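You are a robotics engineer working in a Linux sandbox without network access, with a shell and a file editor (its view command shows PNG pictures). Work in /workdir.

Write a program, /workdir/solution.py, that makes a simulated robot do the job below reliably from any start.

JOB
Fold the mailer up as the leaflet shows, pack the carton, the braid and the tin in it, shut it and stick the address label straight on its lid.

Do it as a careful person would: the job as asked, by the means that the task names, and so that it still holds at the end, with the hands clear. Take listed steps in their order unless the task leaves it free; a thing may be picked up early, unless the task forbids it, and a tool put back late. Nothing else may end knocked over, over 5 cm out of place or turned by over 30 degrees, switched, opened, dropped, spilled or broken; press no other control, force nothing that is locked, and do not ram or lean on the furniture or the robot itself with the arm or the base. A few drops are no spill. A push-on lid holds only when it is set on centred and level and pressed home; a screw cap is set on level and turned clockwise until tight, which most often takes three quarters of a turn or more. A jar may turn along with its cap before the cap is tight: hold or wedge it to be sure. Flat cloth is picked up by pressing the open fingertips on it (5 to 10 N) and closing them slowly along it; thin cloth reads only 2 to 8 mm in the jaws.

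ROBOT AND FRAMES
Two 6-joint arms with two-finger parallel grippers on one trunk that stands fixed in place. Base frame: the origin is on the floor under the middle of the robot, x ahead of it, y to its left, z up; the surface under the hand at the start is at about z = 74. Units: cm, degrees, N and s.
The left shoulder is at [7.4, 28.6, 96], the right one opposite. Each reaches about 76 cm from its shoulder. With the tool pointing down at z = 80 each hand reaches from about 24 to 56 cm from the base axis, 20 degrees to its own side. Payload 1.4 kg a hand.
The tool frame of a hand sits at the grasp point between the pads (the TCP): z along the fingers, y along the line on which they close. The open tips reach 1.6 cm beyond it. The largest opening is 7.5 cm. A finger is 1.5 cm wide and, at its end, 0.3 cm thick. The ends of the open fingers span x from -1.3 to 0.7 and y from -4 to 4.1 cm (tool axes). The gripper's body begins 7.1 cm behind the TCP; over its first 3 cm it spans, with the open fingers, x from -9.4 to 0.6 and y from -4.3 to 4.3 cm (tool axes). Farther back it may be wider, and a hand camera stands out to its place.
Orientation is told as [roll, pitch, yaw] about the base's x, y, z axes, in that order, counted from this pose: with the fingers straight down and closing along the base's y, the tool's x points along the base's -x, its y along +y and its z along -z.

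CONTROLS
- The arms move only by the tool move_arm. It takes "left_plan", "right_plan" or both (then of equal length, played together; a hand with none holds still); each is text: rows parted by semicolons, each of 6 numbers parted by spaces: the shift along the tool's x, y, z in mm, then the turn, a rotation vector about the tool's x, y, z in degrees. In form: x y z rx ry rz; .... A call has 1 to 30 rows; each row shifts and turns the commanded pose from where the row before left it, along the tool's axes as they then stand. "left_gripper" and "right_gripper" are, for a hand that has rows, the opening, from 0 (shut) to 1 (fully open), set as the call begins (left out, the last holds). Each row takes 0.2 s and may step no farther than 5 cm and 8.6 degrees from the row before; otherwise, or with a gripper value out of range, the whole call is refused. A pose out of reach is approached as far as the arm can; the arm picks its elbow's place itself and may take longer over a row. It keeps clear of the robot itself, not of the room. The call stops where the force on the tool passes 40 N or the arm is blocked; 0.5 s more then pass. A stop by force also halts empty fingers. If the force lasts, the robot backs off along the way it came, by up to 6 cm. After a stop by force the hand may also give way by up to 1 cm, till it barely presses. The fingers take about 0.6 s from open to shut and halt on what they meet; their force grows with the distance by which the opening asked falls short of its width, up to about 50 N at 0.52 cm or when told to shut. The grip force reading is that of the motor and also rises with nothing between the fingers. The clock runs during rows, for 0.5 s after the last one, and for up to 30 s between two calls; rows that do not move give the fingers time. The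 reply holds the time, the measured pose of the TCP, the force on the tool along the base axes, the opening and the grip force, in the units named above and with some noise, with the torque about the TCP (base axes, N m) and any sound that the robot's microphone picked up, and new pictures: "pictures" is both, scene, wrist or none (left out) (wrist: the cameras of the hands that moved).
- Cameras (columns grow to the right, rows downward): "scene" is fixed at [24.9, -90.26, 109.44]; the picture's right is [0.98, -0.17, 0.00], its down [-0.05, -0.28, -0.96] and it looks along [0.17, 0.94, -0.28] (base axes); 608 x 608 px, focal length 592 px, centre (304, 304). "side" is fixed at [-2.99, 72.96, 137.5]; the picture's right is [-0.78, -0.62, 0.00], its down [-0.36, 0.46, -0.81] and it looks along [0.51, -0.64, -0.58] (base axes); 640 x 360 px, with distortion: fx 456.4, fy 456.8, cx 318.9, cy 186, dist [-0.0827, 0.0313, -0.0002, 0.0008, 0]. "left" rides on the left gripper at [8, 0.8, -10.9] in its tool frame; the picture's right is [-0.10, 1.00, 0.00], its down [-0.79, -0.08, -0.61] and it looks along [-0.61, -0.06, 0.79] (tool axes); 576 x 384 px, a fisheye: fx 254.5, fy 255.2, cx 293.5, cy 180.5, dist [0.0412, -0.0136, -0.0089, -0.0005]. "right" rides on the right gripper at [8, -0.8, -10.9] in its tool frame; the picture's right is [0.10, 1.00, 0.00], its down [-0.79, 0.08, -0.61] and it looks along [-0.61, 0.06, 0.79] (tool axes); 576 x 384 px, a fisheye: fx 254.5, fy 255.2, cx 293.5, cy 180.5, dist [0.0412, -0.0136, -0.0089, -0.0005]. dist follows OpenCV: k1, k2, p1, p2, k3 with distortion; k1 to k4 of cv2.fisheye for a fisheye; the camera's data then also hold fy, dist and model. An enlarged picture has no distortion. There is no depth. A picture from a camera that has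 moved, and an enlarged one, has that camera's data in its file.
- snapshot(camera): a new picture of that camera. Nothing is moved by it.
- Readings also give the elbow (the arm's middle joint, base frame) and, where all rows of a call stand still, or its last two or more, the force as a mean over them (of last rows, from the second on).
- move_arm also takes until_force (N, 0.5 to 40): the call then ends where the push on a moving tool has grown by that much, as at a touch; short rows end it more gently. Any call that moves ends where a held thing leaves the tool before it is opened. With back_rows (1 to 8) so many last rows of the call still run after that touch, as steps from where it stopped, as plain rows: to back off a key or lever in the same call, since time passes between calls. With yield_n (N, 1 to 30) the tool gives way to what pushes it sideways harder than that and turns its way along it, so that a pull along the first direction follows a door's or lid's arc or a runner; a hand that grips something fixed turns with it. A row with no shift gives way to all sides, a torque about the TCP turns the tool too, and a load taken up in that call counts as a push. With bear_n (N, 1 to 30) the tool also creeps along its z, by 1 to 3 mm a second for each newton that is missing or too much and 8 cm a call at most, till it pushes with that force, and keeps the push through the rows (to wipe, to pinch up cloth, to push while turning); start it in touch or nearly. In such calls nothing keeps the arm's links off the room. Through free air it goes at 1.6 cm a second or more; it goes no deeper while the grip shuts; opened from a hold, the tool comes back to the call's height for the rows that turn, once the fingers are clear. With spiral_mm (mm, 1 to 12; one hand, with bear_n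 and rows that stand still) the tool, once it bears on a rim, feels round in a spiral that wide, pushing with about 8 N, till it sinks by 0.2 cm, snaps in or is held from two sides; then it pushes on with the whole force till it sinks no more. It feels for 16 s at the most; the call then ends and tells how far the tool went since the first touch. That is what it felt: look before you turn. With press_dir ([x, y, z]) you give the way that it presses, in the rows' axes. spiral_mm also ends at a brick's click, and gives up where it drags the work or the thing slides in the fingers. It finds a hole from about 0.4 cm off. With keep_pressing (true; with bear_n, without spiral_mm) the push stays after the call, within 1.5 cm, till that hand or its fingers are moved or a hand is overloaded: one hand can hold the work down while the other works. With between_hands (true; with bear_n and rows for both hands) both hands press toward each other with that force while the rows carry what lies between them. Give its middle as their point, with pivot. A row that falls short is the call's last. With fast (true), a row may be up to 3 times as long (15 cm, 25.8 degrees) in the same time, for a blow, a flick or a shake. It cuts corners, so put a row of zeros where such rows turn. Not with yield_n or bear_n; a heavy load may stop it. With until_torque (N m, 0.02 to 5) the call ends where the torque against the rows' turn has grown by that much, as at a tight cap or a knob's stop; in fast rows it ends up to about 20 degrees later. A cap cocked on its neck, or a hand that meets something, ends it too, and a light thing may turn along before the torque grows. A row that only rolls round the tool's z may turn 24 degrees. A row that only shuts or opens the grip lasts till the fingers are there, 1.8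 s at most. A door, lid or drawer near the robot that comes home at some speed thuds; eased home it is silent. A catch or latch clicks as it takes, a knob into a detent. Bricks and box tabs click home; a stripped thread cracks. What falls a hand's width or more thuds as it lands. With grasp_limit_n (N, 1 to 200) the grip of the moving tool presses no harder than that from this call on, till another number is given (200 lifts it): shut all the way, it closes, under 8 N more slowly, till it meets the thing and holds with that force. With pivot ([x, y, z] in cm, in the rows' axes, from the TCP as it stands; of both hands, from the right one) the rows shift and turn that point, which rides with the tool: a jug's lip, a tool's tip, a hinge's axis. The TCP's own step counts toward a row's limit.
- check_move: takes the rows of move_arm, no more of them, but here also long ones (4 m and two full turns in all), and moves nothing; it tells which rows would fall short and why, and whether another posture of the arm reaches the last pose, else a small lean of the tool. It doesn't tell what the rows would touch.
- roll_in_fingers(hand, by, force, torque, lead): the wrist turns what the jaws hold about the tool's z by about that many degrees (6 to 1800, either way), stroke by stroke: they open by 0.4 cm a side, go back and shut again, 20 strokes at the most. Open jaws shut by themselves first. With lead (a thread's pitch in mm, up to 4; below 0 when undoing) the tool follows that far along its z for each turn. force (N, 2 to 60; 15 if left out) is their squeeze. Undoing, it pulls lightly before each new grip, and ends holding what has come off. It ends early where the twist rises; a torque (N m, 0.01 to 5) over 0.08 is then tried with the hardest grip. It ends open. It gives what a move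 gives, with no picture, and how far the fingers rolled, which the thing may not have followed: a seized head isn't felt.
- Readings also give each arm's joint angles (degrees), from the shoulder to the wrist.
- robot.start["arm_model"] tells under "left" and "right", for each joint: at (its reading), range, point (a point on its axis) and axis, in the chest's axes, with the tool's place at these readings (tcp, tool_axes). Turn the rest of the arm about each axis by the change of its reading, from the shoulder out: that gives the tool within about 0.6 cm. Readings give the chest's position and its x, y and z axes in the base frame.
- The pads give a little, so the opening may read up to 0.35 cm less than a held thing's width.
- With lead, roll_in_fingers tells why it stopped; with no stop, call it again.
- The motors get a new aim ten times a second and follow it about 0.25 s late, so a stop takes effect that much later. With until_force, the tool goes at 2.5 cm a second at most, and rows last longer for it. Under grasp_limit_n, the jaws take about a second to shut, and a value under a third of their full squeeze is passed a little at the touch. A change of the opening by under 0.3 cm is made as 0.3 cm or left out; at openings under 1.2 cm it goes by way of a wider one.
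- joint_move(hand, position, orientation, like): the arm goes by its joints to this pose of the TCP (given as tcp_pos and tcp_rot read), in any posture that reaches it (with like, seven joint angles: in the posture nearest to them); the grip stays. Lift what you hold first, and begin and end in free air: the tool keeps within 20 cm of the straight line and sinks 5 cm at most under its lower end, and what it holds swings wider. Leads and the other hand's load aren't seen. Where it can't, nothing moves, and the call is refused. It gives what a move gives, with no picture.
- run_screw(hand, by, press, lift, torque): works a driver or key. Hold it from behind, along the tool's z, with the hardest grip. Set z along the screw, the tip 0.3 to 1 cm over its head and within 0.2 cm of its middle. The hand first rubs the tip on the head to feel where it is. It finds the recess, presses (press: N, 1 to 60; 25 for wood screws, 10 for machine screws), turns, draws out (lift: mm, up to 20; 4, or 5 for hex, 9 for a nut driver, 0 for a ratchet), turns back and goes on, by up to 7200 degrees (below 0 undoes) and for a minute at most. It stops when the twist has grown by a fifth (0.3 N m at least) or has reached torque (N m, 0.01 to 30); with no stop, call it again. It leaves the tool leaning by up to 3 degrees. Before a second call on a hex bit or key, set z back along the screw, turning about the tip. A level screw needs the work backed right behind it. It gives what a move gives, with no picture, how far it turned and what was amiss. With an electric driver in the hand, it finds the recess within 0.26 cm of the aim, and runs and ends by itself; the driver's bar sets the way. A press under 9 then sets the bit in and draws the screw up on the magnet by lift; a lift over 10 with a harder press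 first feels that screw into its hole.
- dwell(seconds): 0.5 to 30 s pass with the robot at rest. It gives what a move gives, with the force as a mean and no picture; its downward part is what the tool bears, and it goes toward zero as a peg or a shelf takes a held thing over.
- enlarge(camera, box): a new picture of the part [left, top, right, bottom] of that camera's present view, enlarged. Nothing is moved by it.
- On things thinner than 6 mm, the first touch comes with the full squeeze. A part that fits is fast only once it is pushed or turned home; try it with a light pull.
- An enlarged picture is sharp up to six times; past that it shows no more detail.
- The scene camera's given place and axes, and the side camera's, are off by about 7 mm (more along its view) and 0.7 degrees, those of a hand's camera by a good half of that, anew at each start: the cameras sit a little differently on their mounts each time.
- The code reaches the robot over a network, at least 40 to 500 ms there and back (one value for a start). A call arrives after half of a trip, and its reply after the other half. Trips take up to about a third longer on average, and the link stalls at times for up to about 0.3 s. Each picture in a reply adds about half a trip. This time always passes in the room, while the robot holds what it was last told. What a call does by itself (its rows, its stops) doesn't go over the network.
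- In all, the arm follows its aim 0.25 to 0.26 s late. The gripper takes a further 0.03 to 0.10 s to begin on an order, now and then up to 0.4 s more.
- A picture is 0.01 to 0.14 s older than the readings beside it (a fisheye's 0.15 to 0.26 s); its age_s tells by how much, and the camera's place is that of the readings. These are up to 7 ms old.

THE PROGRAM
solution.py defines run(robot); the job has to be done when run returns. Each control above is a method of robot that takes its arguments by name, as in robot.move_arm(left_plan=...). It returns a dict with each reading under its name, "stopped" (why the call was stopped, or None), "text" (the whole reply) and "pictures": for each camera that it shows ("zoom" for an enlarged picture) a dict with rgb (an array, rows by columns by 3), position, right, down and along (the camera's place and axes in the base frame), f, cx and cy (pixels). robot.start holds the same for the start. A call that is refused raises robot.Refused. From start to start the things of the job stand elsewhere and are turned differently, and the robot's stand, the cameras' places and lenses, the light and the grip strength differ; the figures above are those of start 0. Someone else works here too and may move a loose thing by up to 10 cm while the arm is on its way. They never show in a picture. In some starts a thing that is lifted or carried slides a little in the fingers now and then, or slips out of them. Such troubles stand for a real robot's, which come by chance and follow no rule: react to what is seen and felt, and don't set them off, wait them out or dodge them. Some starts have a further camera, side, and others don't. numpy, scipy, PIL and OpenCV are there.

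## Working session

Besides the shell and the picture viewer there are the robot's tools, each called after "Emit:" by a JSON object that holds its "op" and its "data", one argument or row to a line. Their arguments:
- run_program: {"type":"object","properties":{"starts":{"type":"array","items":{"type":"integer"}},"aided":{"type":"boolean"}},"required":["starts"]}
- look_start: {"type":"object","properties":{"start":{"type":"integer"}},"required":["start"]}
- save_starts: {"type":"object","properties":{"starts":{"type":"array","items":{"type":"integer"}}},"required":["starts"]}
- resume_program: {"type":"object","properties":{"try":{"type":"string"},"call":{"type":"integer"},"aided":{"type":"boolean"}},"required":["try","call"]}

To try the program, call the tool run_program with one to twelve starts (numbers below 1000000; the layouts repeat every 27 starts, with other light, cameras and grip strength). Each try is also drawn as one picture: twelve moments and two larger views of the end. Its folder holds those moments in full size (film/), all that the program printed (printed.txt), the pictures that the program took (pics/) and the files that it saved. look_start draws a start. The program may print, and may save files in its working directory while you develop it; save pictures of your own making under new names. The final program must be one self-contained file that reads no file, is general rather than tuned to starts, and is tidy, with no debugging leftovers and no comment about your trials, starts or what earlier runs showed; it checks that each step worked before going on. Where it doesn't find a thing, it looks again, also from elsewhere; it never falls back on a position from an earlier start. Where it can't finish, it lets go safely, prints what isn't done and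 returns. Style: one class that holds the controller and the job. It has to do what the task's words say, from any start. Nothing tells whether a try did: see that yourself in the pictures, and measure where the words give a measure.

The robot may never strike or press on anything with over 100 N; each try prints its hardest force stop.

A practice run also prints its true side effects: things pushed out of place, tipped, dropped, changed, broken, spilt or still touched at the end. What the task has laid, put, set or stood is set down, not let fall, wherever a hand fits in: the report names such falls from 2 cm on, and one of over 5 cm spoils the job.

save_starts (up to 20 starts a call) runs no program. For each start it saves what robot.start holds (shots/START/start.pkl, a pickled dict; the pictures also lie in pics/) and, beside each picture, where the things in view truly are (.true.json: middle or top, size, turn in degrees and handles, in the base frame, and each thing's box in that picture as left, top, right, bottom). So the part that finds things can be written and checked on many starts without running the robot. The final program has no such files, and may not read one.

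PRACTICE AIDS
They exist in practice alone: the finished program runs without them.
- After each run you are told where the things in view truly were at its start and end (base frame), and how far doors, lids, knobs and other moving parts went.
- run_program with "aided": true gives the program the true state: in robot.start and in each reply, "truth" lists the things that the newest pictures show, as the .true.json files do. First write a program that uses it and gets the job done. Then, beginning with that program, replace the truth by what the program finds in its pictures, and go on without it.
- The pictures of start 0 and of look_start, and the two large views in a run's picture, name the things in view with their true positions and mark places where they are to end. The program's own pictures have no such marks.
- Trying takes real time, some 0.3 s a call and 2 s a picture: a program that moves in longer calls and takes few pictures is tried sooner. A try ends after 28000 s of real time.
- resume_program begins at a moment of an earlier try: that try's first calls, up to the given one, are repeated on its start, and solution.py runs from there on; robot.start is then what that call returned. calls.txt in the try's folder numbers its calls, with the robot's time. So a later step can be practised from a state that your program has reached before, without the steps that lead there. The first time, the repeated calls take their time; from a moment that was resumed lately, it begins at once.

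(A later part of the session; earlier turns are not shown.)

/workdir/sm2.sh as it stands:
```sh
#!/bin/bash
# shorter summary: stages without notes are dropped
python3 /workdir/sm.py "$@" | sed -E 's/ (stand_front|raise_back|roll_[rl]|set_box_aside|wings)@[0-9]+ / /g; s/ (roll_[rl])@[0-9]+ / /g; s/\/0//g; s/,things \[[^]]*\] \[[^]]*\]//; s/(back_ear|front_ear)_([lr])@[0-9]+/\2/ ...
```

Emit:
{"op": "run_program", "data": {
  "starts": [541,542,564,565,566,547,555,546],
  "aided": true
}}

```text
start 541: the program ran to its end; ended at 776 s after 412 calls; force stops 0; side effects: none; picture: runs/090_start541/film.png
truly, at the start (base frame, cm): mailer middle [45.6, -3.5, 74.1], turned -109.0 degrees; carton middle [58.6, -35.9, 75.2], turned 93.0 degrees; mailer inside top [46.0, -3.6, 74.3], turned -109.0 degrees; braid middle [50.4, -36.0, 75.2], turned 86.0 degrees; tin middle [42.1, -36.0, 75.2], turned 98.0 degrees; address label middle [49.9, 39.5, 81.5], turned -106.0 degrees; mailer front wall middle [37.3, -0.7, 74.1], turned to 0.0 degrees (shut 90.0, open 0.0); mailer left front ear middle [41.1, 9.9, 74.1], turned to -0.0 degrees (shut 90.0, open 0.0); mailer right front ear middle [33.8, -11.4, 74.1], turned to -0.0 degrees (shut 90.0, open 0.0); mailer left outer wall middle [49.8, 8.8, 74.1], turned to -0.0 degrees (shut 90.0, open 0.0); mailer left wall top middle [51.1, 12.6, 74.1], turned to 0.0 degrees (shut 90.0, open 0.0); mailer right outer wall middle [41.5, -15.8, 74.1], turned to -0.0 degrees (shut 90.0, open 0.0); mailer left inner wall middle [52.3, 16.3, 74.1], turned to 0.0 degrees (shut 90.0, open 0.0); mailer right wall top middle [40.2, -19.6, 74.1], turned to 0.0 degrees (shut 90.0, open 0.0); mailer back wall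 middle [54.0, -6.3, 74.1], turned to -0.0 degrees (shut 90.0, open 0.0); mailer left back ear middle [57.5, 4.4, 74.1], turned to 0.0 degrees (shut 90.0, open 0.0)
truly, at the end (base frame, cm): mailer middle [41.8, 0.1, 74.1], turned -84.0 degrees; carton middle [41.7, 2.6, 75.1], turned -173.0 degrees; mailer inside top [42.2, 0.2, 74.3], turned -84.0 degrees; braid middle [42.4, -3.1, 75.1], turned -173.0 degrees; tin middle [41.7, 2.4, 76.7], turned 116.0 degrees; address label middle [42.8, -2.0, 81.4], turned -84.0 degrees; mailer right wall top middle [42.7, -8.8, 81.5], turned to 89.5 degrees (shut 90.0, open 0.0); mailer right front ear middle [39.8, -9.1, 77.7], turned to 89.5 degrees (shut 90.0, open 0.0); mailer right lid wing middle [42.8, -7.4, 78.6], turned to 103.0 degrees (shut 90.0, open 0.0); mailer right outer wall middle [42.7, -9.2, 77.8], turned to 89.6 degrees (shut 90.0, open 0.0); mailer right inner wall middle [42.7, -8.5, 77.9], turned to 90.0 degrees (shut 90.0, open 0.0); mailer right back ear middle [45.5, -8.5, 77.6], turned to 89.5 degrees (shut 90.0, open 0.0); mailer left wall top middle [40.8, 9.1, 81.5], turned to 87.1 degrees (shut 90.0, open 0.0); mailer lid middle [41.8, 0.1, 81.2], turned to 91.5 degrees (shut 90.0, open 0.0); mailer left outer wall middle [40.8, 9.4, 77.8], turned to 89.6 degrees (shut 90.0, open 0.0); mailer left front ear middle [37.9, 8.8, 77.7], turned to 89.5 degrees (shut 90.0, open 0.0)
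truly, parts that move: mailer front wall turns from 90 (shut) to 0 (open) degrees: 0 at the start, -0.1 to 146.1 on the way, 89.3 at the end; mailer left front ear turns from 90 (shut) to 0 (open) degrees: -0 at the start, -26.5 to 172 on the way, 89.5 at the end; mailer right front ear turns from 90 (shut) to 0 (open) degrees: -0 at the start, -26.5 to 172 on the way, 89.5 at the end; mailer left outer wall turns from 90 (shut) to 0 (open) degrees: -0 at the start, -0 to 90.4 on the way, 89.6 at the end; mailer left wall top turns from 90 (shut) to 0 (open) degrees: 0 at the start, 0 to 98.8 on the way, 87.1 at the end; mailer right outer wall turns from 90 (shut) to 0 (open) degrees: -0 at the start, -0 to 90.6 on the way, 89.6 at the end; mailer left inner wall turns from 90 (shut) to 0 (open) degrees: 0 at the start, 0 to 110 on the way, 92.3 at the end; mailer right wall top turns from 90 (shut) to 0 (open) degrees: 0 at the start, 0 to 97.8 on the way, 89.5 at the end

start 542: the program ran to its end; ended at 771 s after 385 calls; force stops 0; side effects: none; picture: runs/090_start542/film.png
truly, at the start (base frame, cm): mailer middle [39.3, 2.9, 74.1], turned -25.0 degrees; carton middle [33.9, -23.9, 75.2], turned -112.0 degrees; mailer inside top [39.5, 3.3, 74.3], turned -25.0 degrees; braid middle [41.3, -27.5, 75.2], turned -119.0 degrees; tin middle [48.8, -31.0, 75.2], turned -107.0 degrees; address label middle [38.7, 43.1, 81.5], turned -68.0 degrees; mailer left outer wall middle [27.5, 8.5, 74.1], turned to -0.0 degrees (shut 90.0, open 0.0); mailer left wall top middle [23.9, 10.2, 74.1], turned to 0.0 degrees (shut 90.0, open 0.0); mailer left inner wall middle [20.4, 11.8, 74.1], turned to 0.0 degrees (shut 90.0, open 0.0);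 mailer left front ear middle [25.4, -0.1, 74.1], turned to -0.0 degrees (shut 90.0, open 0.0); mailer left back ear middle [32.8, 15.5, 74.1], turned to 0.0 degrees (shut 90.0, open 0.0); mailer front wall middle [35.5, -5.0, 74.1], turned to 0.0 degrees (shut 90.0, open 0.0); mailer back wall middle [43.1, 10.9, 74.1], turned to -0.0 degrees (shut 90.0, open 0.0); mailer left lid wing middle [36.9, 23.2, 74.1], turned to 0.0 degrees (shut 90.0, open 0.0); mailer lid middle [46.8, 18.7, 74.1], turned to -0.0 degrees (shut 90.0, open 0.0); mailer right front ear middle [45.8, -9.8, 74.1], turned to -0.0 degrees (shut 90.0, open 0.0)
truly, at the end (base frame, cm): mailer middle [40.5, 2.6, 74.1], turned -87.0 degrees; mailer inside top [40.9, 2.6, 74.3], turned -87.0 degrees; address label middle [41.1, 0.5, 81.4], turned -87.0 degrees; mailer right wall top middle [41.0, -6.4, 81.4], turned to 93.1 degrees (shut 90.0, open 0.0); mailer right lid wing middle [41.2, -5.0, 78.6], turned to 103.0 degrees (shut 90.0, open 0.0); mailer right front ear middle [38.1, -6.6, 77.7], turned to 89.5 degrees (shut 90.0, open 0.0); mailer right outer wall middle [41.0, -6.7, 77.8], turned to 89.6 degrees (shut 90.0, open 0.0); mailer right inner wall middle [41.0, -6.0, 77.9], turned to 86.3 degrees (shut 90.0, open 0.0); mailer right back ear middle [43.8, -6.2, 77.6], turned to 89.5 degrees (shut 90.0, open 0.0); mailer left wall top middle [40.0, 11.6, 81.5], turned to 87.0 degrees (shut 90.0, open 0.0); mailer lid middle [40.5, 2.6, 81.2], turned to 91.5 degrees (shut 90.0, open 0.0); mailer left outer wall middle [39.9, 12.0, 77.8], turned to 89.6 degrees (shut 90.0, open 0.0); mailer left front ear middle [37.1, 11.4, 77.7], turned to 89.5 degrees (shut 90.0, open 0.0); mailer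 left inner wall middle [40.0, 11.2, 77.9], turned to 92.4 degrees (shut 90.0, open 0.0); mailer left lid wing middle [40.3, 10.2, 78.6], turned to 103.2 degrees (shut 90.0, open 0.0); mailer left back ear middle [42.8, 11.8, 77.6], turned to 89.5 degrees (shut 90.0, open 0.0)
truly, parts that move: mailer left outer wall turns from 90 (shut) to 0 (open) degrees: -0 at the start, -0 to 90.5 on the way, 89.6 at the end; mailer left wall top turns from 90 (shut) to 0 (open) degrees: 0 at the start, 0 to 98.7 on the way, 87 at the end; mailer left inner wall turns from 90 (shut) to 0 (open) degrees: 0 at the start, 0 to 110.4 on the way, 92.4 at the end; mailer left front ear turns from 90 (shut) to 0 (open) degrees: -0 at the start, -27.9 to 172 on the way, 89.5 at the end; mailer left back ear turns from 90 (shut) to 0 (open) degrees: 0 at the start, 0 to 172 on the way, 89.5 at the end; mailer front wall turns from 90 (shut) to 0 (open) degrees: 0 at the start, 0 to 147.3 on the way, 89.3 at the end; mailer back wall turns from 90 (shut) to 0 (open) degrees: -0 at the start, -0 to 91.1 on the way, 91 at the end; mailer left lid wing turns from 90 (shut) to 0 (open) degrees: 0 at the start, 0 to 172 on the way, 103.2 at the end

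start 564: the program ran to its end; ended at 649 s after 376 calls; force stops 0; side effects: none; picture: runs/090_start564/film.png
truly, at the start (base frame, cm): mailer middle [42.9, 9.5, 74.1], turned -86.0 degrees; carton middle [51.8, -27.9, 75.2], turned 109.0 degrees; mailer inside top [43.3, 9.6, 74.3], turned -86.0 degrees; braid middle [43.9, -30.1, 75.2], turned 102.0 degrees; tin middle [36.0, -32.4, 75.2], turned 114.0 degrees; address label middle [46.8, 40.7, 81.5], turned -106.0 degrees; mailer left inner wall middle [41.6, 30.4, 74.1], turned to 0.0 degrees (shut 90.0, open 0.0); label feeder middle [50.7, 39.6, 77.7], turned -106.0 degrees; order tray middle [43.9, -30.1, 74.6], turned 106.0 degrees; mailer left wall top middle [41.8, 26.5, 74.1], turned to 0.0 degrees (shut 90.0, open 0.0); mailer left front ear middle [33.6, 20.3, 74.1], turned to -0.0 degrees (shut 90.0, open 0.0); mailer left outer wall middle [42.1, 22.5, 74.1], turned to -0.0 degrees (shut 90.0, open 0.0); mailer left back ear middle [50.8, 21.3, 74.1], turned to 0.0 degrees (shut 90.0, open 0.0); mailer front wall middle [34.1, 9.0, 74.1], turned to 0.0 degrees (shut 90.0, open 0.0)
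truly, at the end (base frame, cm): mailer middle [42.2, 0.6, 74.1], turned -83.0 degrees; carton middle [42.6, 3.6, 75.1], turned -173.0 degrees; braid middle [43.1, -2.2, 75.1], turned -173.0 degrees; tin middle [42.1, 3.8, 76.7], turned 150.0 degrees; address label middle [42.9, -1.2, 81.4], turned -83.0 degrees; mailer right wall top middle [43.4, -8.3, 81.4], turned to 93.6 degrees (shut 90.0, open 0.0); mailer right lid wing middle [43.4, -6.9, 78.6], turned to 102.9 degrees (shut 90.0, open 0.0); mailer right outer wall middle [43.4, -8.6, 77.8], turned to 89.6 degrees (shut 90.0, open 0.0); mailer right inner wall middle [43.3, -7.9, 77.8], turned to 85.8 degrees (shut 90.0, open 0.0); mailer right back ear middle [46.1, -8.0, 77.6], turned to 89.5 degrees (shut 90.0, open 0.0); mailer left wall top middle [41.1, 9.6, 81.5], turned to 86.9 degrees (shut 90.0, open 0.0); mailer lid middle [42.2, 0.6, 81.2], turned to 91.5 degrees (shut 90.0, open 0.0); mailer left outer wall middle [41.1, 9.9, 77.8], turned to 89.6 degrees (shut 90.0, open 0.0); mailer left front ear middle [38.2, 9.2, 77.7], turned to 89.5 degrees (shut 90.0, open 0.0); mailer front wall middle [37.1, 0.0, 77.8], turned to 89.3 degrees (shut 90.0, open 0.0); mailer tuck flap middle [37.4, 0.0, 77.7], turned to 88.1 degrees (shut 90.0, open 0.0)
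truly, parts that move: mailer left inner wall turns from 90 (shut) to 0 (open) degrees: 0 at the start, 0 to 110.7 on the way, 92.5 at the end; mailer left wall top turns from 90 (shut) to 0 (open) degrees: 0 at the start, 0 to 99.1 on the way, 86.9 at the end; mailer left front ear turns from 90 (shut) to 0 (open) degrees: -0 at the start, -28.4 to 172 on the way, 89.5 at the end; mailer left outer wall turns from 90 (shut) to 0 (open) degrees: -0 at the start, -0 to 90.4 on the way, 89.6 at the end; mailer left back ear turns from 90 (shut) to 0 (open) degrees: 0 at the start, 0 to 172 on the way, 89.5 at the end; mailer front wall turns from 90 (shut) to 0 (open) degrees: 0 at the start, 0 to 147.4 on the way, 89.3 at the end; mailer right inner wall turns from 90 (shut) to 0 (open) degrees: 0 at the start, 0 to 110.9 on the way, 85.8 at the end; mailer right wall top turns from 90 (shut) to 0 (open) degrees: 0 at the start, 0 to 99.1 on the way, 93.6 at the end

start 565: the program ran to its end; ended at 729 s after 396 calls; force stops 0; side effects: none; picture: runs/090_start565/film.png
truly, at the start (base frame, cm): mailer middle [41.9, 16.8, 74.1], turned -74.0 degrees; carton middle [36.7, -24.4, 75.2], turned -113.0 degrees; mailer inside top [42.3, 16.9, 74.3], turned -74.0 degrees; braid middle [44.0, -28.0, 75.2], turned -120.0 degrees; tin middle [51.5, -31.6, 75.2], turned -108.0 degrees; address label middle [48.4, 45.2, 81.5], turned -73.0 degrees; mailer front wall middle [33.5, 14.4, 74.1], turned to -0.0 degrees (shut 90.0, open 0.0); mailer left front ear middle [30.5, 25.3, 74.1], turned to -0.0 degrees (shut 90.0, open 0.0); mailer right front ear middle [36.8, 3.6, 74.1], turned to -0.0 degrees (shut 90.0, open 0.0); mailer left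 outer wall middle [38.3, 29.3, 74.1], turned to -0.0 degrees (shut 90.0, open 0.0); order tray middle [44.0, -28.0, 74.6], turned -116.0 degrees; mailer left wall top middle [37.2, 33.1, 74.1], turned to 0.0 degrees (shut 90.0, open 0.0); mailer right outer wall middle [45.5, 4.3, 74.1], turned to -0.0 degrees (shut 90.0, open 0.0); mailer back wall middle [50.4, 19.3, 74.1], turned to -0.0 degrees (shut 90.0, open 0.0); mailer left inner wall middle [36.1, 36.9, 74.1], turned to 0.0 degrees (shut 90.0, open 0.0); mailer left back ear middle [47.1, 30.1, 74.1], turned to 0.0 degrees (shut 90.0, open 0.0)
truly, at the end (base frame, cm): mailer middle [44.3, 4.8, 74.1], turned -82.0 degrees; carton middle [44.3, 7.6, 75.1], turned -172.0 degrees; mailer inside top [44.7, 4.9, 74.3], turned -82.0 degrees; braid middle [44.5, 1.7, 75.1], turned -172.0 degrees; tin middle [44.0, 7.3, 76.7], turned -111.0 degrees; address label middle [45.5, 2.9, 81.4], turned -82.0 degrees; mailer right wall top middle [45.6, -4.1, 81.5], turned to 89.4 degrees (shut 90.0, open 0.0); mailer right lid wing middle [45.6, -2.7, 78.6], turned to 102.9 degrees (shut 90.0, open 0.0); mailer right front ear middle [42.7, -4.5, 77.7], turned to 89.5 degrees (shut 90.0, open 0.0); mailer right outer wall middle [45.6, -4.4, 77.8], turned to 89.6 degrees (shut 90.0, open 0.0); mailer right inner wall middle [45.5, -3.7, 77.9], turned to 90.0 degrees (shut 90.0, open 0.0); mailer right back ear middle [48.3, -3.7, 77.6], turned to 89.5 degrees (shut 90.0, open 0.0); mailer left wall top middle [43.0, 13.7, 81.4], turned to 90.4 degrees (shut 90.0, open 0.0); mailer lid middle [44.3, 4.8, 81.2], turned to 91.5 degrees (shut 90.0, open 0.0); mailer left outer wall middle [43.0, 14.1, 77.8], turned to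 89.6 degrees (shut 90.0, open 0.0); mailer left front ear middle [40.2, 13.3, 77.7], turned to 89.5 degrees (shut 90.0, open 0.0)
truly, parts that move: mailer front wall turns from 90 (shut) to 0 (open) degrees: -0 at the start, -0 to 149 on the way, 89.3 at the end; mailer left front ear turns from 90 (shut) to 0 (open) degrees: -0 at the start, -35.9 to 172 on the way, 89.5 at the end; mailer right front ear turns from 90 (shut) to 0 (open) degrees: -0 at the start, -35.9 to 172 on the way, 89.5 at the end; mailer left outer wall turns from 90 (shut) to 0 (open) degrees: -0 at the start, -0 to 90.4 on the way, 89.6 at the end; mailer left wall top turns from 90 (shut) to 0 (open) degrees: 0 at the start, 0 to 98.8 on the way, 90.4 at the end; mailer right outer wall turns from 90 (shut) to 0 (open) degrees: -0 at the start, -0 to 90.4 on the way, 89.6 at the end; mailer back wall turns from 90 (shut) to 0 (open) degrees: -0 at the start, -0 to 91.1 on the way, 91 at the end; mailer left inner wall turns from 90 (shut) to 0 (open) degrees: 0 at the start, 0 to 108.2 on the way, 89 at the end

start 566: the program ran to its end; ended at 754 s after 375 calls; force stops 0; side effects: none; picture: runs/090_start566/film.png
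truly, at the start (base frame, cm): mailer middle [34.0, -6.8, 74.1], turned -52.0 degrees; carton middle [30.6, -41.6, 75.2], turned -94.0 degrees; mailer inside top [34.3, -6.5, 74.3], turned -52.0 degrees; braid middle [38.7, -42.7, 75.2], turned -101.0 degrees; tin middle [47.0, -43.7, 75.2], turned -89.0 degrees; address label middle [38.8, 35.2, 81.5], turned -108.0 degrees; mailer left outer wall middle [26.0, 3.4, 74.1], turned to -0.0 degrees (shut 90.0, open 0.0); mailer left wall top middle [23.5, 6.6, 74.1], turned to 0.0 degrees (shut 90.0, open 0.0); mailer left front ear middle [20.2, -3.3, 74.1], turned to -0.0 degrees (shut 90.0, open 0.0); mailer left back ear middle [33.8, 7.4, 74.1], turned to 0.0 degrees (shut 90.0, open 0.0); mailer left inner wall middle [21.1, 9.6, 74.1], turned to 0.0 degrees (shut 90.0, open 0.0); mailer front wall middle [27.1, -12.2, 74.1], turned to 0.0 degrees (shut 90.0, open 0.0); mailer back wall middle [40.9, -1.3, 74.1], turned to -0.0 degrees (shut 90.0, open 0.0); mailer left lid wing middle [40.9, 12.5, 74.1], turned to 0.0 degrees (shut 90.0, open 0.0); mailer lid middle [47.7, 4.0, 74.1], turned to -0.0 degrees (shut 90.0, open 0.0); mailer right front ear middle [34.2, -21.0, 74.1], turned to -0.0 degrees (shut 90.0, open 0.0)
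truly, at the end (base frame, cm): mailer middle [46.1, -7.5, 74.1], turned -110.0 degrees; carton middle [47.5, -5.2, 75.1], turned -21.0 degrees; mailer inside top [46.5, -7.6, 74.3], turned -110.0 degrees; braid middle [45.3, -10.9, 75.1], turned -20.0 degrees; tin middle [47.7, -5.8, 76.7], turned -81.0 degrees; address label middle [45.9, -9.1, 81.4], turned -110.0 degrees; mailer right wall top middle [43.0, -15.9, 81.5], turned to 89.6 degrees (shut 90.0, open 0.0); mailer right front ear middle [40.3, -14.9, 77.7], turned to 90.0 degrees (shut 90.0, open 0.0); mailer right lid wing middle [43.7, -14.7, 78.6], turned to 103.0 degrees (shut 90.0, open 0.0); mailer right outer wall middle [42.9, -16.3, 77.8], turned to 89.6 degrees (shut 90.0, open 0.0); mailer right inner wall middle [43.1, -15.6, 77.9], turned to 89.8 degrees (shut 90.0, open 0.0); mailer left wall top middle [49.3, 1.0, 81.5], turned to 89.7 degrees (shut 90.0, open 0.0); mailer lid middle [46.2, -7.5, 81.2], turned to 91.5 degrees (shut 90.0, open 0.0); mailer left outer wall middle [49.4, 1.3, 77.8], turned to 89.6 degrees (shut 90.0, open 0.0); mailer left front ear middle [46.6, 2.0, 77.7], turned to 90.0 degrees (shut 90.0, open 0.0); mailer left inner wall middle [49.2, 0.6, 77.9], turned to 89.7 degrees (shut 90.0, open 0.0)
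truly, parts that move: mailer left outer wall turns from 90 (shut) to 0 (open) degrees: -0 at the start, -0 to 90.4 on the way, 89.6 at the end; mailer left wall top turns from 90 (shut) to 0 (open) degrees: 0 at the start, 0 to 98.7 on the way, 89.7 at the end; mailer left front ear turns from 90 (shut) to 0 (open) degrees: -0 at the start, -25.7 to 172 on the way, 90 at the end; mailer left back ear turns from 90 (shut) to 0 (open) degrees: 0 at the start, 0 to 172 on the way, 89.5 at the end; mailer left inner wall turns from 90 (shut) to 0 (open) degrees: 0 at the start, 0 to 109.8 on the way, 89.7 at the end; mailer front wall turns from 90 (shut) to 0 (open) degrees: 0 at the start, 0 to 145.9 on the way, 89.3 at the end; mailer back wall turns from 90 (shut) to 0 (open) degrees: -0 at the start, -0 to 91.1 on the way, 91 at the end; mailer left lid wing turns from 90 (shut) to 0 (open) degrees: 0 at the start, 0 to 172 on the way, 103.2 at the end

start 547: the program ran to its end; ended at 784 s after 394 calls; force stops 0; side effects: none; picture: runs/090_start547/film.png
truly, at the start (base frame, cm): mailer middle [33.7, 1.6, 74.1], turned -82.0 degrees; carton middle [42.6, -32.0, 75.2], turned 92.0 degrees; mailer inside top [34.1, 1.6, 74.3], turned -82.0 degrees; braid middle [34.4, -31.8, 75.2], turned 85.0 degrees; tin middle [26.1, -31.6, 75.2], turned 97.0 degrees; address label middle [36.9, 37.2, 81.5], turned -68.0 degrees; mailer left outer wall middle [32.0, 14.5, 74.1], turned to -0.0 degrees (shut 90.0, open 0.0); mailer left front ear middle [23.7, 11.6, 74.1], turned to -0.0 degrees (shut 90.0, open 0.0); mailer left back ear middle [40.8, 13.9, 74.1], turned to 0.0 degrees (shut 90.0, open 0.0); mailer left wall top middle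 [31.5, 18.4, 74.1], turned to 0.0 degrees (shut 90.0, open 0.0); mailer right inner wall middle [36.5, -19.1, 74.1], turned to 0.0 degrees (shut 90.0, open 0.0); mailer front wall middle [25.0, 0.4, 74.1], turned to -0.0 degrees (shut 90.0, open 0.0); mailer back wall middle [42.5, 2.7, 74.1], turned to -0.0 degrees (shut 90.0, open 0.0); mailer right wall top middle [36.0, -15.3, 74.1], turned to 0.0 degrees (shut 90.0, open 0.0); mailer left inner wall middle [31.0, 22.3, 74.1], turned to 0.0 degrees (shut 90.0, open 0.0); mailer right outer wall middle [35.4, -11.3, 74.1], turned to -0.0 degrees (shut 90.0, open 0.0)
truly, at the end (base frame, cm): mailer middle [45.1, -4.0, 74.1], turned -85.0 degrees; carton middle [45.6, -1.3, 75.1], turned -172.0 degrees; mailer inside top [45.5, -4.0, 74.3], turned -85.0 degrees; braid middle [45.7, -7.4, 75.1], turned 5.0 degrees; address label middle [45.8, -6.5, 81.4], turned -84.0 degrees; mailer right wall top middle [46.0, -13.0, 81.5], turned to 85.6 degrees (shut 90.0, open 0.0); mailer right lid wing middle [46.1, -11.6, 78.6], turned to 103.0 degrees (shut 90.0, open 0.0); mailer right front ear middle [43.1, -13.3, 77.7], turned to 90.0 degrees (shut 90.0, open 0.0); mailer right outer wall middle [46.0, -13.3, 77.8], turned to 89.7 degrees (shut 90.0, open 0.0); mailer right inner wall middle [45.9, -12.6, 77.9], turned to 93.8 degrees (shut 90.0, open 0.0); mailer right back ear middle [48.7, -12.7, 77.6], turned to 89.9 degrees (shut 90.0, open 0.0); mailer left wall top middle [44.2, 4.9, 81.5], turned to 86.9 degrees (shut 90.0, open 0.0); mailer lid middle [45.1, -4.0, 81.2], turned to 91.5 degrees (shut 90.0, open 0.0); mailer left outer wall middle [44.2, 5.3, 77.8], turned to 89.7 degrees (shut 90.0, open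 0.0); mailer left front ear middle [41.3, 4.6, 77.7], turned to 90.0 degrees (shut 90.0, open 0.0); mailer left inner wall middle [44.3, 4.6, 77.9], turned to 92.5 degrees (shut 90.0, open 0.0)
truly, parts that move: mailer left outer wall turns from 90 (shut) to 0 (open) degrees: -0 at the start, -0 to 90.4 on the way, 89.7 at the end; mailer left front ear turns from 90 (shut) to 0 (open) degrees: -0 at the start, -27.8 to 172 on the way, 90 at the end; mailer left back ear turns from 90 (shut) to 0 (open) degrees: 0 at the start, 0 to 172 on the way, 89.5 at the end; mailer left wall top turns from 90 (shut) to 0 (open) degrees: 0 at the start, 0 to 98.9 on the way, 86.9 at the end; mailer right inner wall turns from 90 (shut) to 0 (open) degrees: 0 at the start, 0 to 110.5 on the way, 93.8 at the end; mailer front wall turns from 90 (shut) to 0 (open) degrees: -0 at the start, -0 to 146.6 on the way, 89.3 at the end; mailer back wall turns from 90 (shut) to 0 (open) degrees: -0 at the start, -0 to 91.1 on the way, 91 at the end; mailer right wall top turns from 90 (shut) to 0 (open) degrees: 0 at the start, 0 to 98.1 on the way, 85.6 at the end

start 555: the program ran to its end; ended at 883 s after 465 calls; force stops 0; side effects: none; picture: runs/090_start555/film.png
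truly, at the start (base frame, cm): mailer middle [47.8, 5.3, 74.1], turned -64.0 degrees; carton middle [58.6, -28.9, 75.2], turned 96.0 degrees; mailer inside top [48.1, 5.5, 74.3], turned -64.0 degrees; braid middle [50.4, -29.3, 75.2], turned 89.0 degrees; tin middle [42.1, -29.8, 75.2], turned 101.0 degrees; address label middle [50.3, 43.8, 81.5], turned -76.0 degrees; mailer left inner wall middle [38.7, 24.1, 74.1], turned to 0.0 degrees (shut 90.0, open 0.0); label feeder middle [54.2, 44.8, 77.7], turned -76.0 degrees; mailer left wall top middle [40.4, 20.6, 74.1], turned to 0.0 degrees (shut 90.0, open 0.0); mailer left outer wall middle [42.1, 17.0, 74.1], turned to -0.0 degrees (shut 90.0, open 0.0); order tray middle [50.4, -29.3, 74.6], turned 93.0 degrees; mailer left front ear middle [35.1, 11.7, 74.1], turned to -0.0 degrees (shut 90.0, open 0.0); mailer left back ear middle [50.7, 19.2, 74.1], turned to 0.0 degrees (shut 90.0, open 0.0); mailer left lid wing middle [58.7, 22.6, 74.1], turned to 0.0 degrees (shut 90.0, open 0.0)
truly, at the end (base frame, cm): mailer middle [45.1, 0.3, 74.1], turned -81.0 degrees; carton middle [45.6, 3.0, 75.1], turned -171.0 degrees; mailer inside top [45.5, 0.4, 74.3], turned -81.0 degrees; braid middle [46.1, -2.8, 75.1], turned 10.0 degrees; tin middle [45.5, 3.0, 76.7], turned 101.0 degrees; address label middle [45.9, -1.8, 81.4], turned -81.0 degrees; mailer right wall top middle [46.5, -8.6, 81.5], turned to 85.6 degrees (shut 90.0, open 0.0); mailer right lid wing middle [46.5, -7.2, 78.6], turned to 102.9 degrees (shut 90.0, open 0.0); mailer right front ear middle [43.7, -9.0, 77.7], turned to 89.5 degrees (shut 90.0, open 0.0); mailer right outer wall middle [46.6, -8.9, 77.8], turned to 89.6 degrees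 (shut 90.0, open 0.0); mailer right inner wall middle [46.5, -8.2, 77.9], turned to 93.8 degrees (shut 90.0, open 0.0); mailer right back ear middle [49.3, -8.2, 77.6], turned to 89.5 degrees (shut 90.0, open 0.0); mailer left wall top middle [43.7, 9.2, 81.5], turned to 86.7 degrees (shut 90.0, open 0.0); mailer lid middle [45.1, 0.3, 81.2], turned to 91.5 degrees (shut 90.0, open 0.0); mailer left outer wall middle [43.7, 9.6, 77.8], turned to 89.6 degrees (shut 90.0, open 0.0); mailer left front ear middle [40.8, 8.8, 77.7], turned to 89.5 degrees (shut 90.0, open 0.0)
truly, parts that move: mailer left inner wall turns from 90 (shut) to 0 (open) degrees: 0 at the start, 0 to 110.9 on the way, 92.7 at the end; mailer left wall top turns from 90 (shut) to 0 (open) degrees: 0 at the start, 0 to 98.8 on the way, 86.7 at the end; mailer left outer wall turns from 90 (shut) to 0 (open) degrees: -0 at the start, -0 to 90.4 on the way, 89.6 at the end; mailer left front ear turns from 90 (shut) to 0 (open) degrees: -0 at the start, -26.8 to 172 on the way, 89.5 at the end; mailer left back ear turns from 90 (shut) to 0 (open) degrees: 0 at the start, 0 to 172 on the way, 89.5 at the end; mailer left lid wing turns from 90 (shut) to 0 (open) degrees: 0 at the start, 0 to 172 on the way, 103.2 at the end; mailer right front ear turns from 90 (shut) to 0 (open) degrees: -0 at the start, -26.8 to 172 on the way, 89.5 at the end; mailer front wall turns from 90 (shut) to 0 (open) degrees: 0 at the start, 0 to 146.2 on the way, 89.3 at the end

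start 546: the program ran to its end; ended at 646 s after 369 calls; force stops 0; side effects: none; picture: runs/090_start546/film.png
truly, at the start (base frame, cm): mailer middle [37.8, 10.0, 74.1], turned -97.0 degrees; carton middle [36.6, -29.6, 75.2], turned -86.0 degrees; mailer inside top [38.2, 9.9, 74.3], turned -97.0 degrees; braid middle [44.8, -29.5, 75.2], turned -93.0 degrees; tin middle [53.1, -29.4, 75.2], turned -81.0 degrees; address label middle [45.1, 37.5, 81.5], turned -62.0 degrees; mailer front wall middle [29.1, 11.1, 74.1], turned to -0.0 degrees (shut 90.0, open 0.0); mailer right inner wall middle [35.3, -10.7, 74.1], turned to 0.0 degrees (shut 90.0, open 0.0); mailer left front ear middle [30.6, 22.2, 74.1], turned to -0.0 degrees (shut 90.0, open 0.0); mailer right front ear middle [27.8, -0.1, 74.1], turned to -0.0 degrees (shut 90.0, open 0.0); order tray middle [44.8, -29.5, 74.6], turned -89.0 degrees; mailer right wall top middle [35.7, -6.9, 74.1], turned to 0.0 degrees (shut 90.0, open 0.0); mailer left outer wall middle [39.4, 22.9, 74.1], turned to -0.0 degrees (shut 90.0, open 0.0); mailer right outer wall middle [36.2, -2.9, 74.1], turned to -0.0 degrees (shut 90.0, open 0.0); mailer back wall middle [46.6, 8.9, 74.1], turned to -0.0 degrees (shut 90.0, open 0.0); mailer left wall top middle [39.9, 26.8, 74.1], turned to 0.0 degrees (shut 90.0, open 0.0)
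truly, at the end (base frame, cm): mailer middle [41.7, 1.1, 74.1], turned -78.0 degrees; carton middle [41.8, 3.7, 75.1], turned 13.0 degrees; mailer inside top [42.1, 1.2, 74.3], turned -78.0 degrees; braid middle [42.6, -2.2, 75.1], turned -168.0 degrees; tin middle [41.5, 3.2, 76.7], turned -79.0 degrees; address label middle [42.9, -0.9, 81.4], turned -77.0 degrees; mailer right wall top middle [43.5, -7.8, 81.5], turned to 89.3 degrees (shut 90.0, open 0.0); mailer right front ear middle [40.7, -8.3, 77.7], turned to 89.5 degrees (shut 90.0, open 0.0); mailer right lid wing middle [43.5, -6.3, 78.6], turned to 102.9 degrees (shut 90.0, open 0.0); mailer right outer wall middle [43.6, -8.1, 77.8], turned to 89.6 degrees (shut 90.0, open 0.0); mailer right inner wall middle [43.5, -7.4, 77.9], turned to 90.2 degrees (shut 90.0, open 0.0); mailer right back ear middle [46.3, -7.2, 77.6], turned to 89.5 degrees (shut 90.0, open 0.0); mailer left wall top middle [39.9, 9.9, 81.5], turned to 87.0 degrees (shut 90.0, open 0.0); mailer lid middle [41.7, 1.1, 81.2], turned to 91.5 degrees (shut 90.0, open 0.0); mailer left outer wall middle [39.8, 10.2, 77.8], turned to 89.6 degrees (shut 90.0, open 0.0); mailer left front ear middle [37.0, 9.3, 77.7], turned to 89.5 degrees (shut 90.0, open 0.0)
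truly, parts that move: mailer front wall turns from 90 (shut) to 0 (open) degrees: -0 at the start, -0 to 147.3 on the way, 89.3 at the end; mailer right inner wall turns from 90 (shut) to 0 (open) degrees: 0 at the start, 0 to 110.7 on the way, 90.2 at the end; mailer left front ear turns from 90 (shut) to 0 (open) degrees: -0 at the start, -27.9 to 172 on the way, 89.5 at the end; mailer right front ear turns from 90 (shut) to 0 (open) degrees: -0 at the start, -27.9 to 172 on the way, 89.5 at the end; mailer right wall top turns from 90 (shut) to 0 (open) degrees: 0 at the start, 0 to 98.9 on the way, 89.3 at the end; mailer left outer wall turns from 90 (shut) to 0 (open) degrees: -0 at the start, -0 to 90.4 on the way, 89.6 at the end; mailer right outer wall turns from 90 (shut) to 0 (open) degrees: -0 at the start, -0 to 90.4 on the way, 89.6 at the end; mailer back wall turns from 90 (shut) to 0 (open) degrees: -0 at the start, -0 to 91.1 on the way, 91 at the end
```

```bash
cd /workdir; ./sm2.sh 8
```

```text
# 090_start541 edge 33 square_up@11:(39 0 -90 0) r:83/92 l:86/92 stand_front@77:146,87 l:92/94 r:95/96 raise_back@129:31,68,85,85 lock_r@161:98,69,click change_hands@184:(38.5 0 -90 0) lock_l@203:99,70,click pack@241:c8,c9,c8,STOP250r,trouble,IN(-12.0 3.2 85 0.0),c8,c9,c8,STOP264r,trouble,IN(-10.7 4.9 80 0.0),c8,c9,c8,IN(-2.9 0.3 -0 0.9),b8,b9,b9,IN(3.0 0.4 1 0.8),t8,t8,t5,IN(-3.0 0.4 0.9) fold_tuck@349:tuck102/108,tuck102/108 shut_lid@357:lid87/59 stick_label@374:L10,L9,plan(-0.3 8 30 -1),held(0.2 0.1 0.98),stuck(1.8 0.85) END 412 real 1481
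  off [-0.1  0.9  1.4]
# 090_start542 edge 19 square_up@11:(39 10.5 -90 0) r:89/92 l:87/93 stand_front@84:147,88 l:108/97 r:95/97 raise_back@135:34,70,86,87 lock_r@167:98,72,click change_hands@189:(38.5 -0.5 -90 0),AGREE0.81 roll_l@198:TILT3 lock_l@208:99,70,click pack@243:c9,c9,c7,IN(-2.9 0.9 -0 0.9),b8,b9,b9,IN(3.1 0.3 1 0.7),t9,t9,t6,IN(-3.0 0.8 0.9) fold_tuck@323:tuck104/108,tuck104/108 shut_lid@331:lid87/60 stick_label@347:L10,L8,plan(-0.3 8 45 -1),held(-0.1 0.7 1.00),stuck(1.7 0.90) END 385 real 1470
  off [0.6 0.7 1.3]
# 090_start546 edge 24 square_up@11:(39 3.5 -90 0) r:84/90 l:85/91 stand_front@63:147,88 l:84/94 r:94/93 raise_back@114:36,71,88,89 lock_r@146:99,69,click change_hands@172:(38.5 0 -85 0.03) lock_l@191:99,69,click pack@227:c7,c9,c8,IN(-2.7 0.2 0 0.9),b8,b9(-0.1),b8(-0.3),IN(3.6 -0.1 5 0.8),t9,t9(0.1),t6(-0.2),IN(-2.7 -0.0 0.9) fold_tuck@307:tuck110/108,tuck110/108 shut_lid@315:lid87/60 stick_label@331:L10,L8,plan(-0.5 0 45 -1),held(0.3 -1.6 0.98),stuck(1.3 0.84) END 369 real 1264
  off [ 0.6 -0.2 -0. ]
# 090_start547 edge 18 square_up@11:(39 1.5 -90 0) r:87/93 l:86/92 stand_front@63:147,88 l:97/95 r:97/95 raise_back@114:33,69,86,87 lock_r@146:98,70,click change_hands@172:(38.5 -7 -90 0) lock_l@191:99,70,click pack@223:c8,c9,c7,IN(-2.6 0.4 2 0.9),b9,b9(0.0),b8,STOP256r,trouble,IN(3.2 -5.2 -32 0.0),b6,b9(0.1),b8(-0.3),IN(3.3 -0.0 1 0.8),t0,t3,t8(-0.1),t8,IN(-2.9 -0.1 0.9) fold_tuck@323:tuck110/108,tuck110/108 shut_lid@331:lid91/60 stick_label@347:L10,L8,plan(0.0 8 45 -1),L10,L8,held(-0.0 -0.1 0.96),stuck(1.6 0.89) END 394 real 1458
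  off [-0.1  0.1  0.4]
# 090_start555 edge 26 square_up@11:(39 4 -90 0) r:86/91 l:87/91 stand_front@70:146,87,AGREE0.84 l:95/96 r:98/96 raise_back@121:32,62,79,79 lock_r@153:78,69,57,69,55,69,56,69,click change_hands@270:(38.5 0 -90 0) lock_l@289:99,69,click pack@322:c6,c8,c7,IN(-3.2 1.1 1 0.8),b8,b9(-0.1),b8(-0.1),IN(2.6 0.9 1 0.8),t9,t9,t7,IN(-3.4 1.1 0.9) fold_tuck@402:tuck102/108,tuck102/108 shut_lid@410:lid87/60 stick_label@427:L10,L9,plan(-0.5 0 45 -1),held(0.4 -0.7 0.98),stuck(0.5 0.92) END 465 real 1827
  off [-1.8  0.2 -0. ]
# 090_start564 edge 28 square_up@11:(39 3 -90 0),CAL8/1.6 r:79/91 l:85/92 stand_front@70:147,88 l:96/95 r:96/93 raise_back@123:34,70,87,88 lock_r@155:99,69,click change_hands@184:(38.5 -1 -87.5 0) lock_l@203:99,69,click pack@234:c8,c8(0.1),c6,IN(-3.1 0.6 1 0.9),b8,b9(-0.1),b8,IN(2.8 0.5 0 0.8),t8,t9,t7,IN(-3.4 0.3 0.9) fold_tuck@314:tuck102/108,tuck103/108 shut_lid@322:lid91/60 stick_label@338:L7,L6,plan(0.4 8 30 -1),held(0.1 0.1 0.98),stuck(-0.1 0.94) END 376 real 1299
  off [ 0.1 -0.4 -0.9] roll_l(-0.2 -0.4 -1.8)
# 090_start565 edge 28 square_up@11:(39 12 -90 0) r:84/91 l:86/91 stand_front@63:149,89 l:100/95 r:102/93 raise_back@146:34,69,86,87 lock_r@178:99,69,click change_hands@204:(38.5 0 -90 0) lock_l@223:99,72,click pack@253:c7,c8,c8,IN(-2.8 0.1 1 0.9),b8,b9(-0.1),b8(-0.2),IN(3.2 -0.6 1 0.7),t4,t9,t6(-0.1),IN(-3.0 -0.1 0.9) fold_tuck@333:tuck104/108,tuck104/108 shut_lid@341:lid87/60 stick_label@358:L10,L9,plan(-0.5 0 45 -1),held(0.2 -0.1 1.00),stuck(-0.7 0.95) END 396 real 1419
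  off [ 0.7 -0.8 -1.4] front_ear_l(-0.0 0.7 -0.8) roll_l(-0.3 -0.6 -0.2)
# 090_start566 edge 19 square_up@11:(39 0 -90 0) r:87/93 l:93/93 stand_front@63:146,87 l:93/96 r:101/95 raise_back@114:33,68,86,86 lock_r@146:98,70,click change_hands@172:(38.5 -12.5 -90 0) lock_l@191:99,70,click pack@224:c9,c9,c8,IN(-2.9 0.4 1 0.9),b8,b9,b9,IN(3.1 0.4 4 0.8),t9,t9,t8,IN(-3.0 1.0 0.9) fold_tuck@304:tuck105/108,tuck105/108 shut_lid@312:lid87/60 stick_label@328:L10,L10,plan(1.5 0 45 1),L10,L10,held(0.1 0.4 0.98),stuck(-0.2 1.00) END 375 real 1431
  off [ 0.4 -0.5 -0.1]
```

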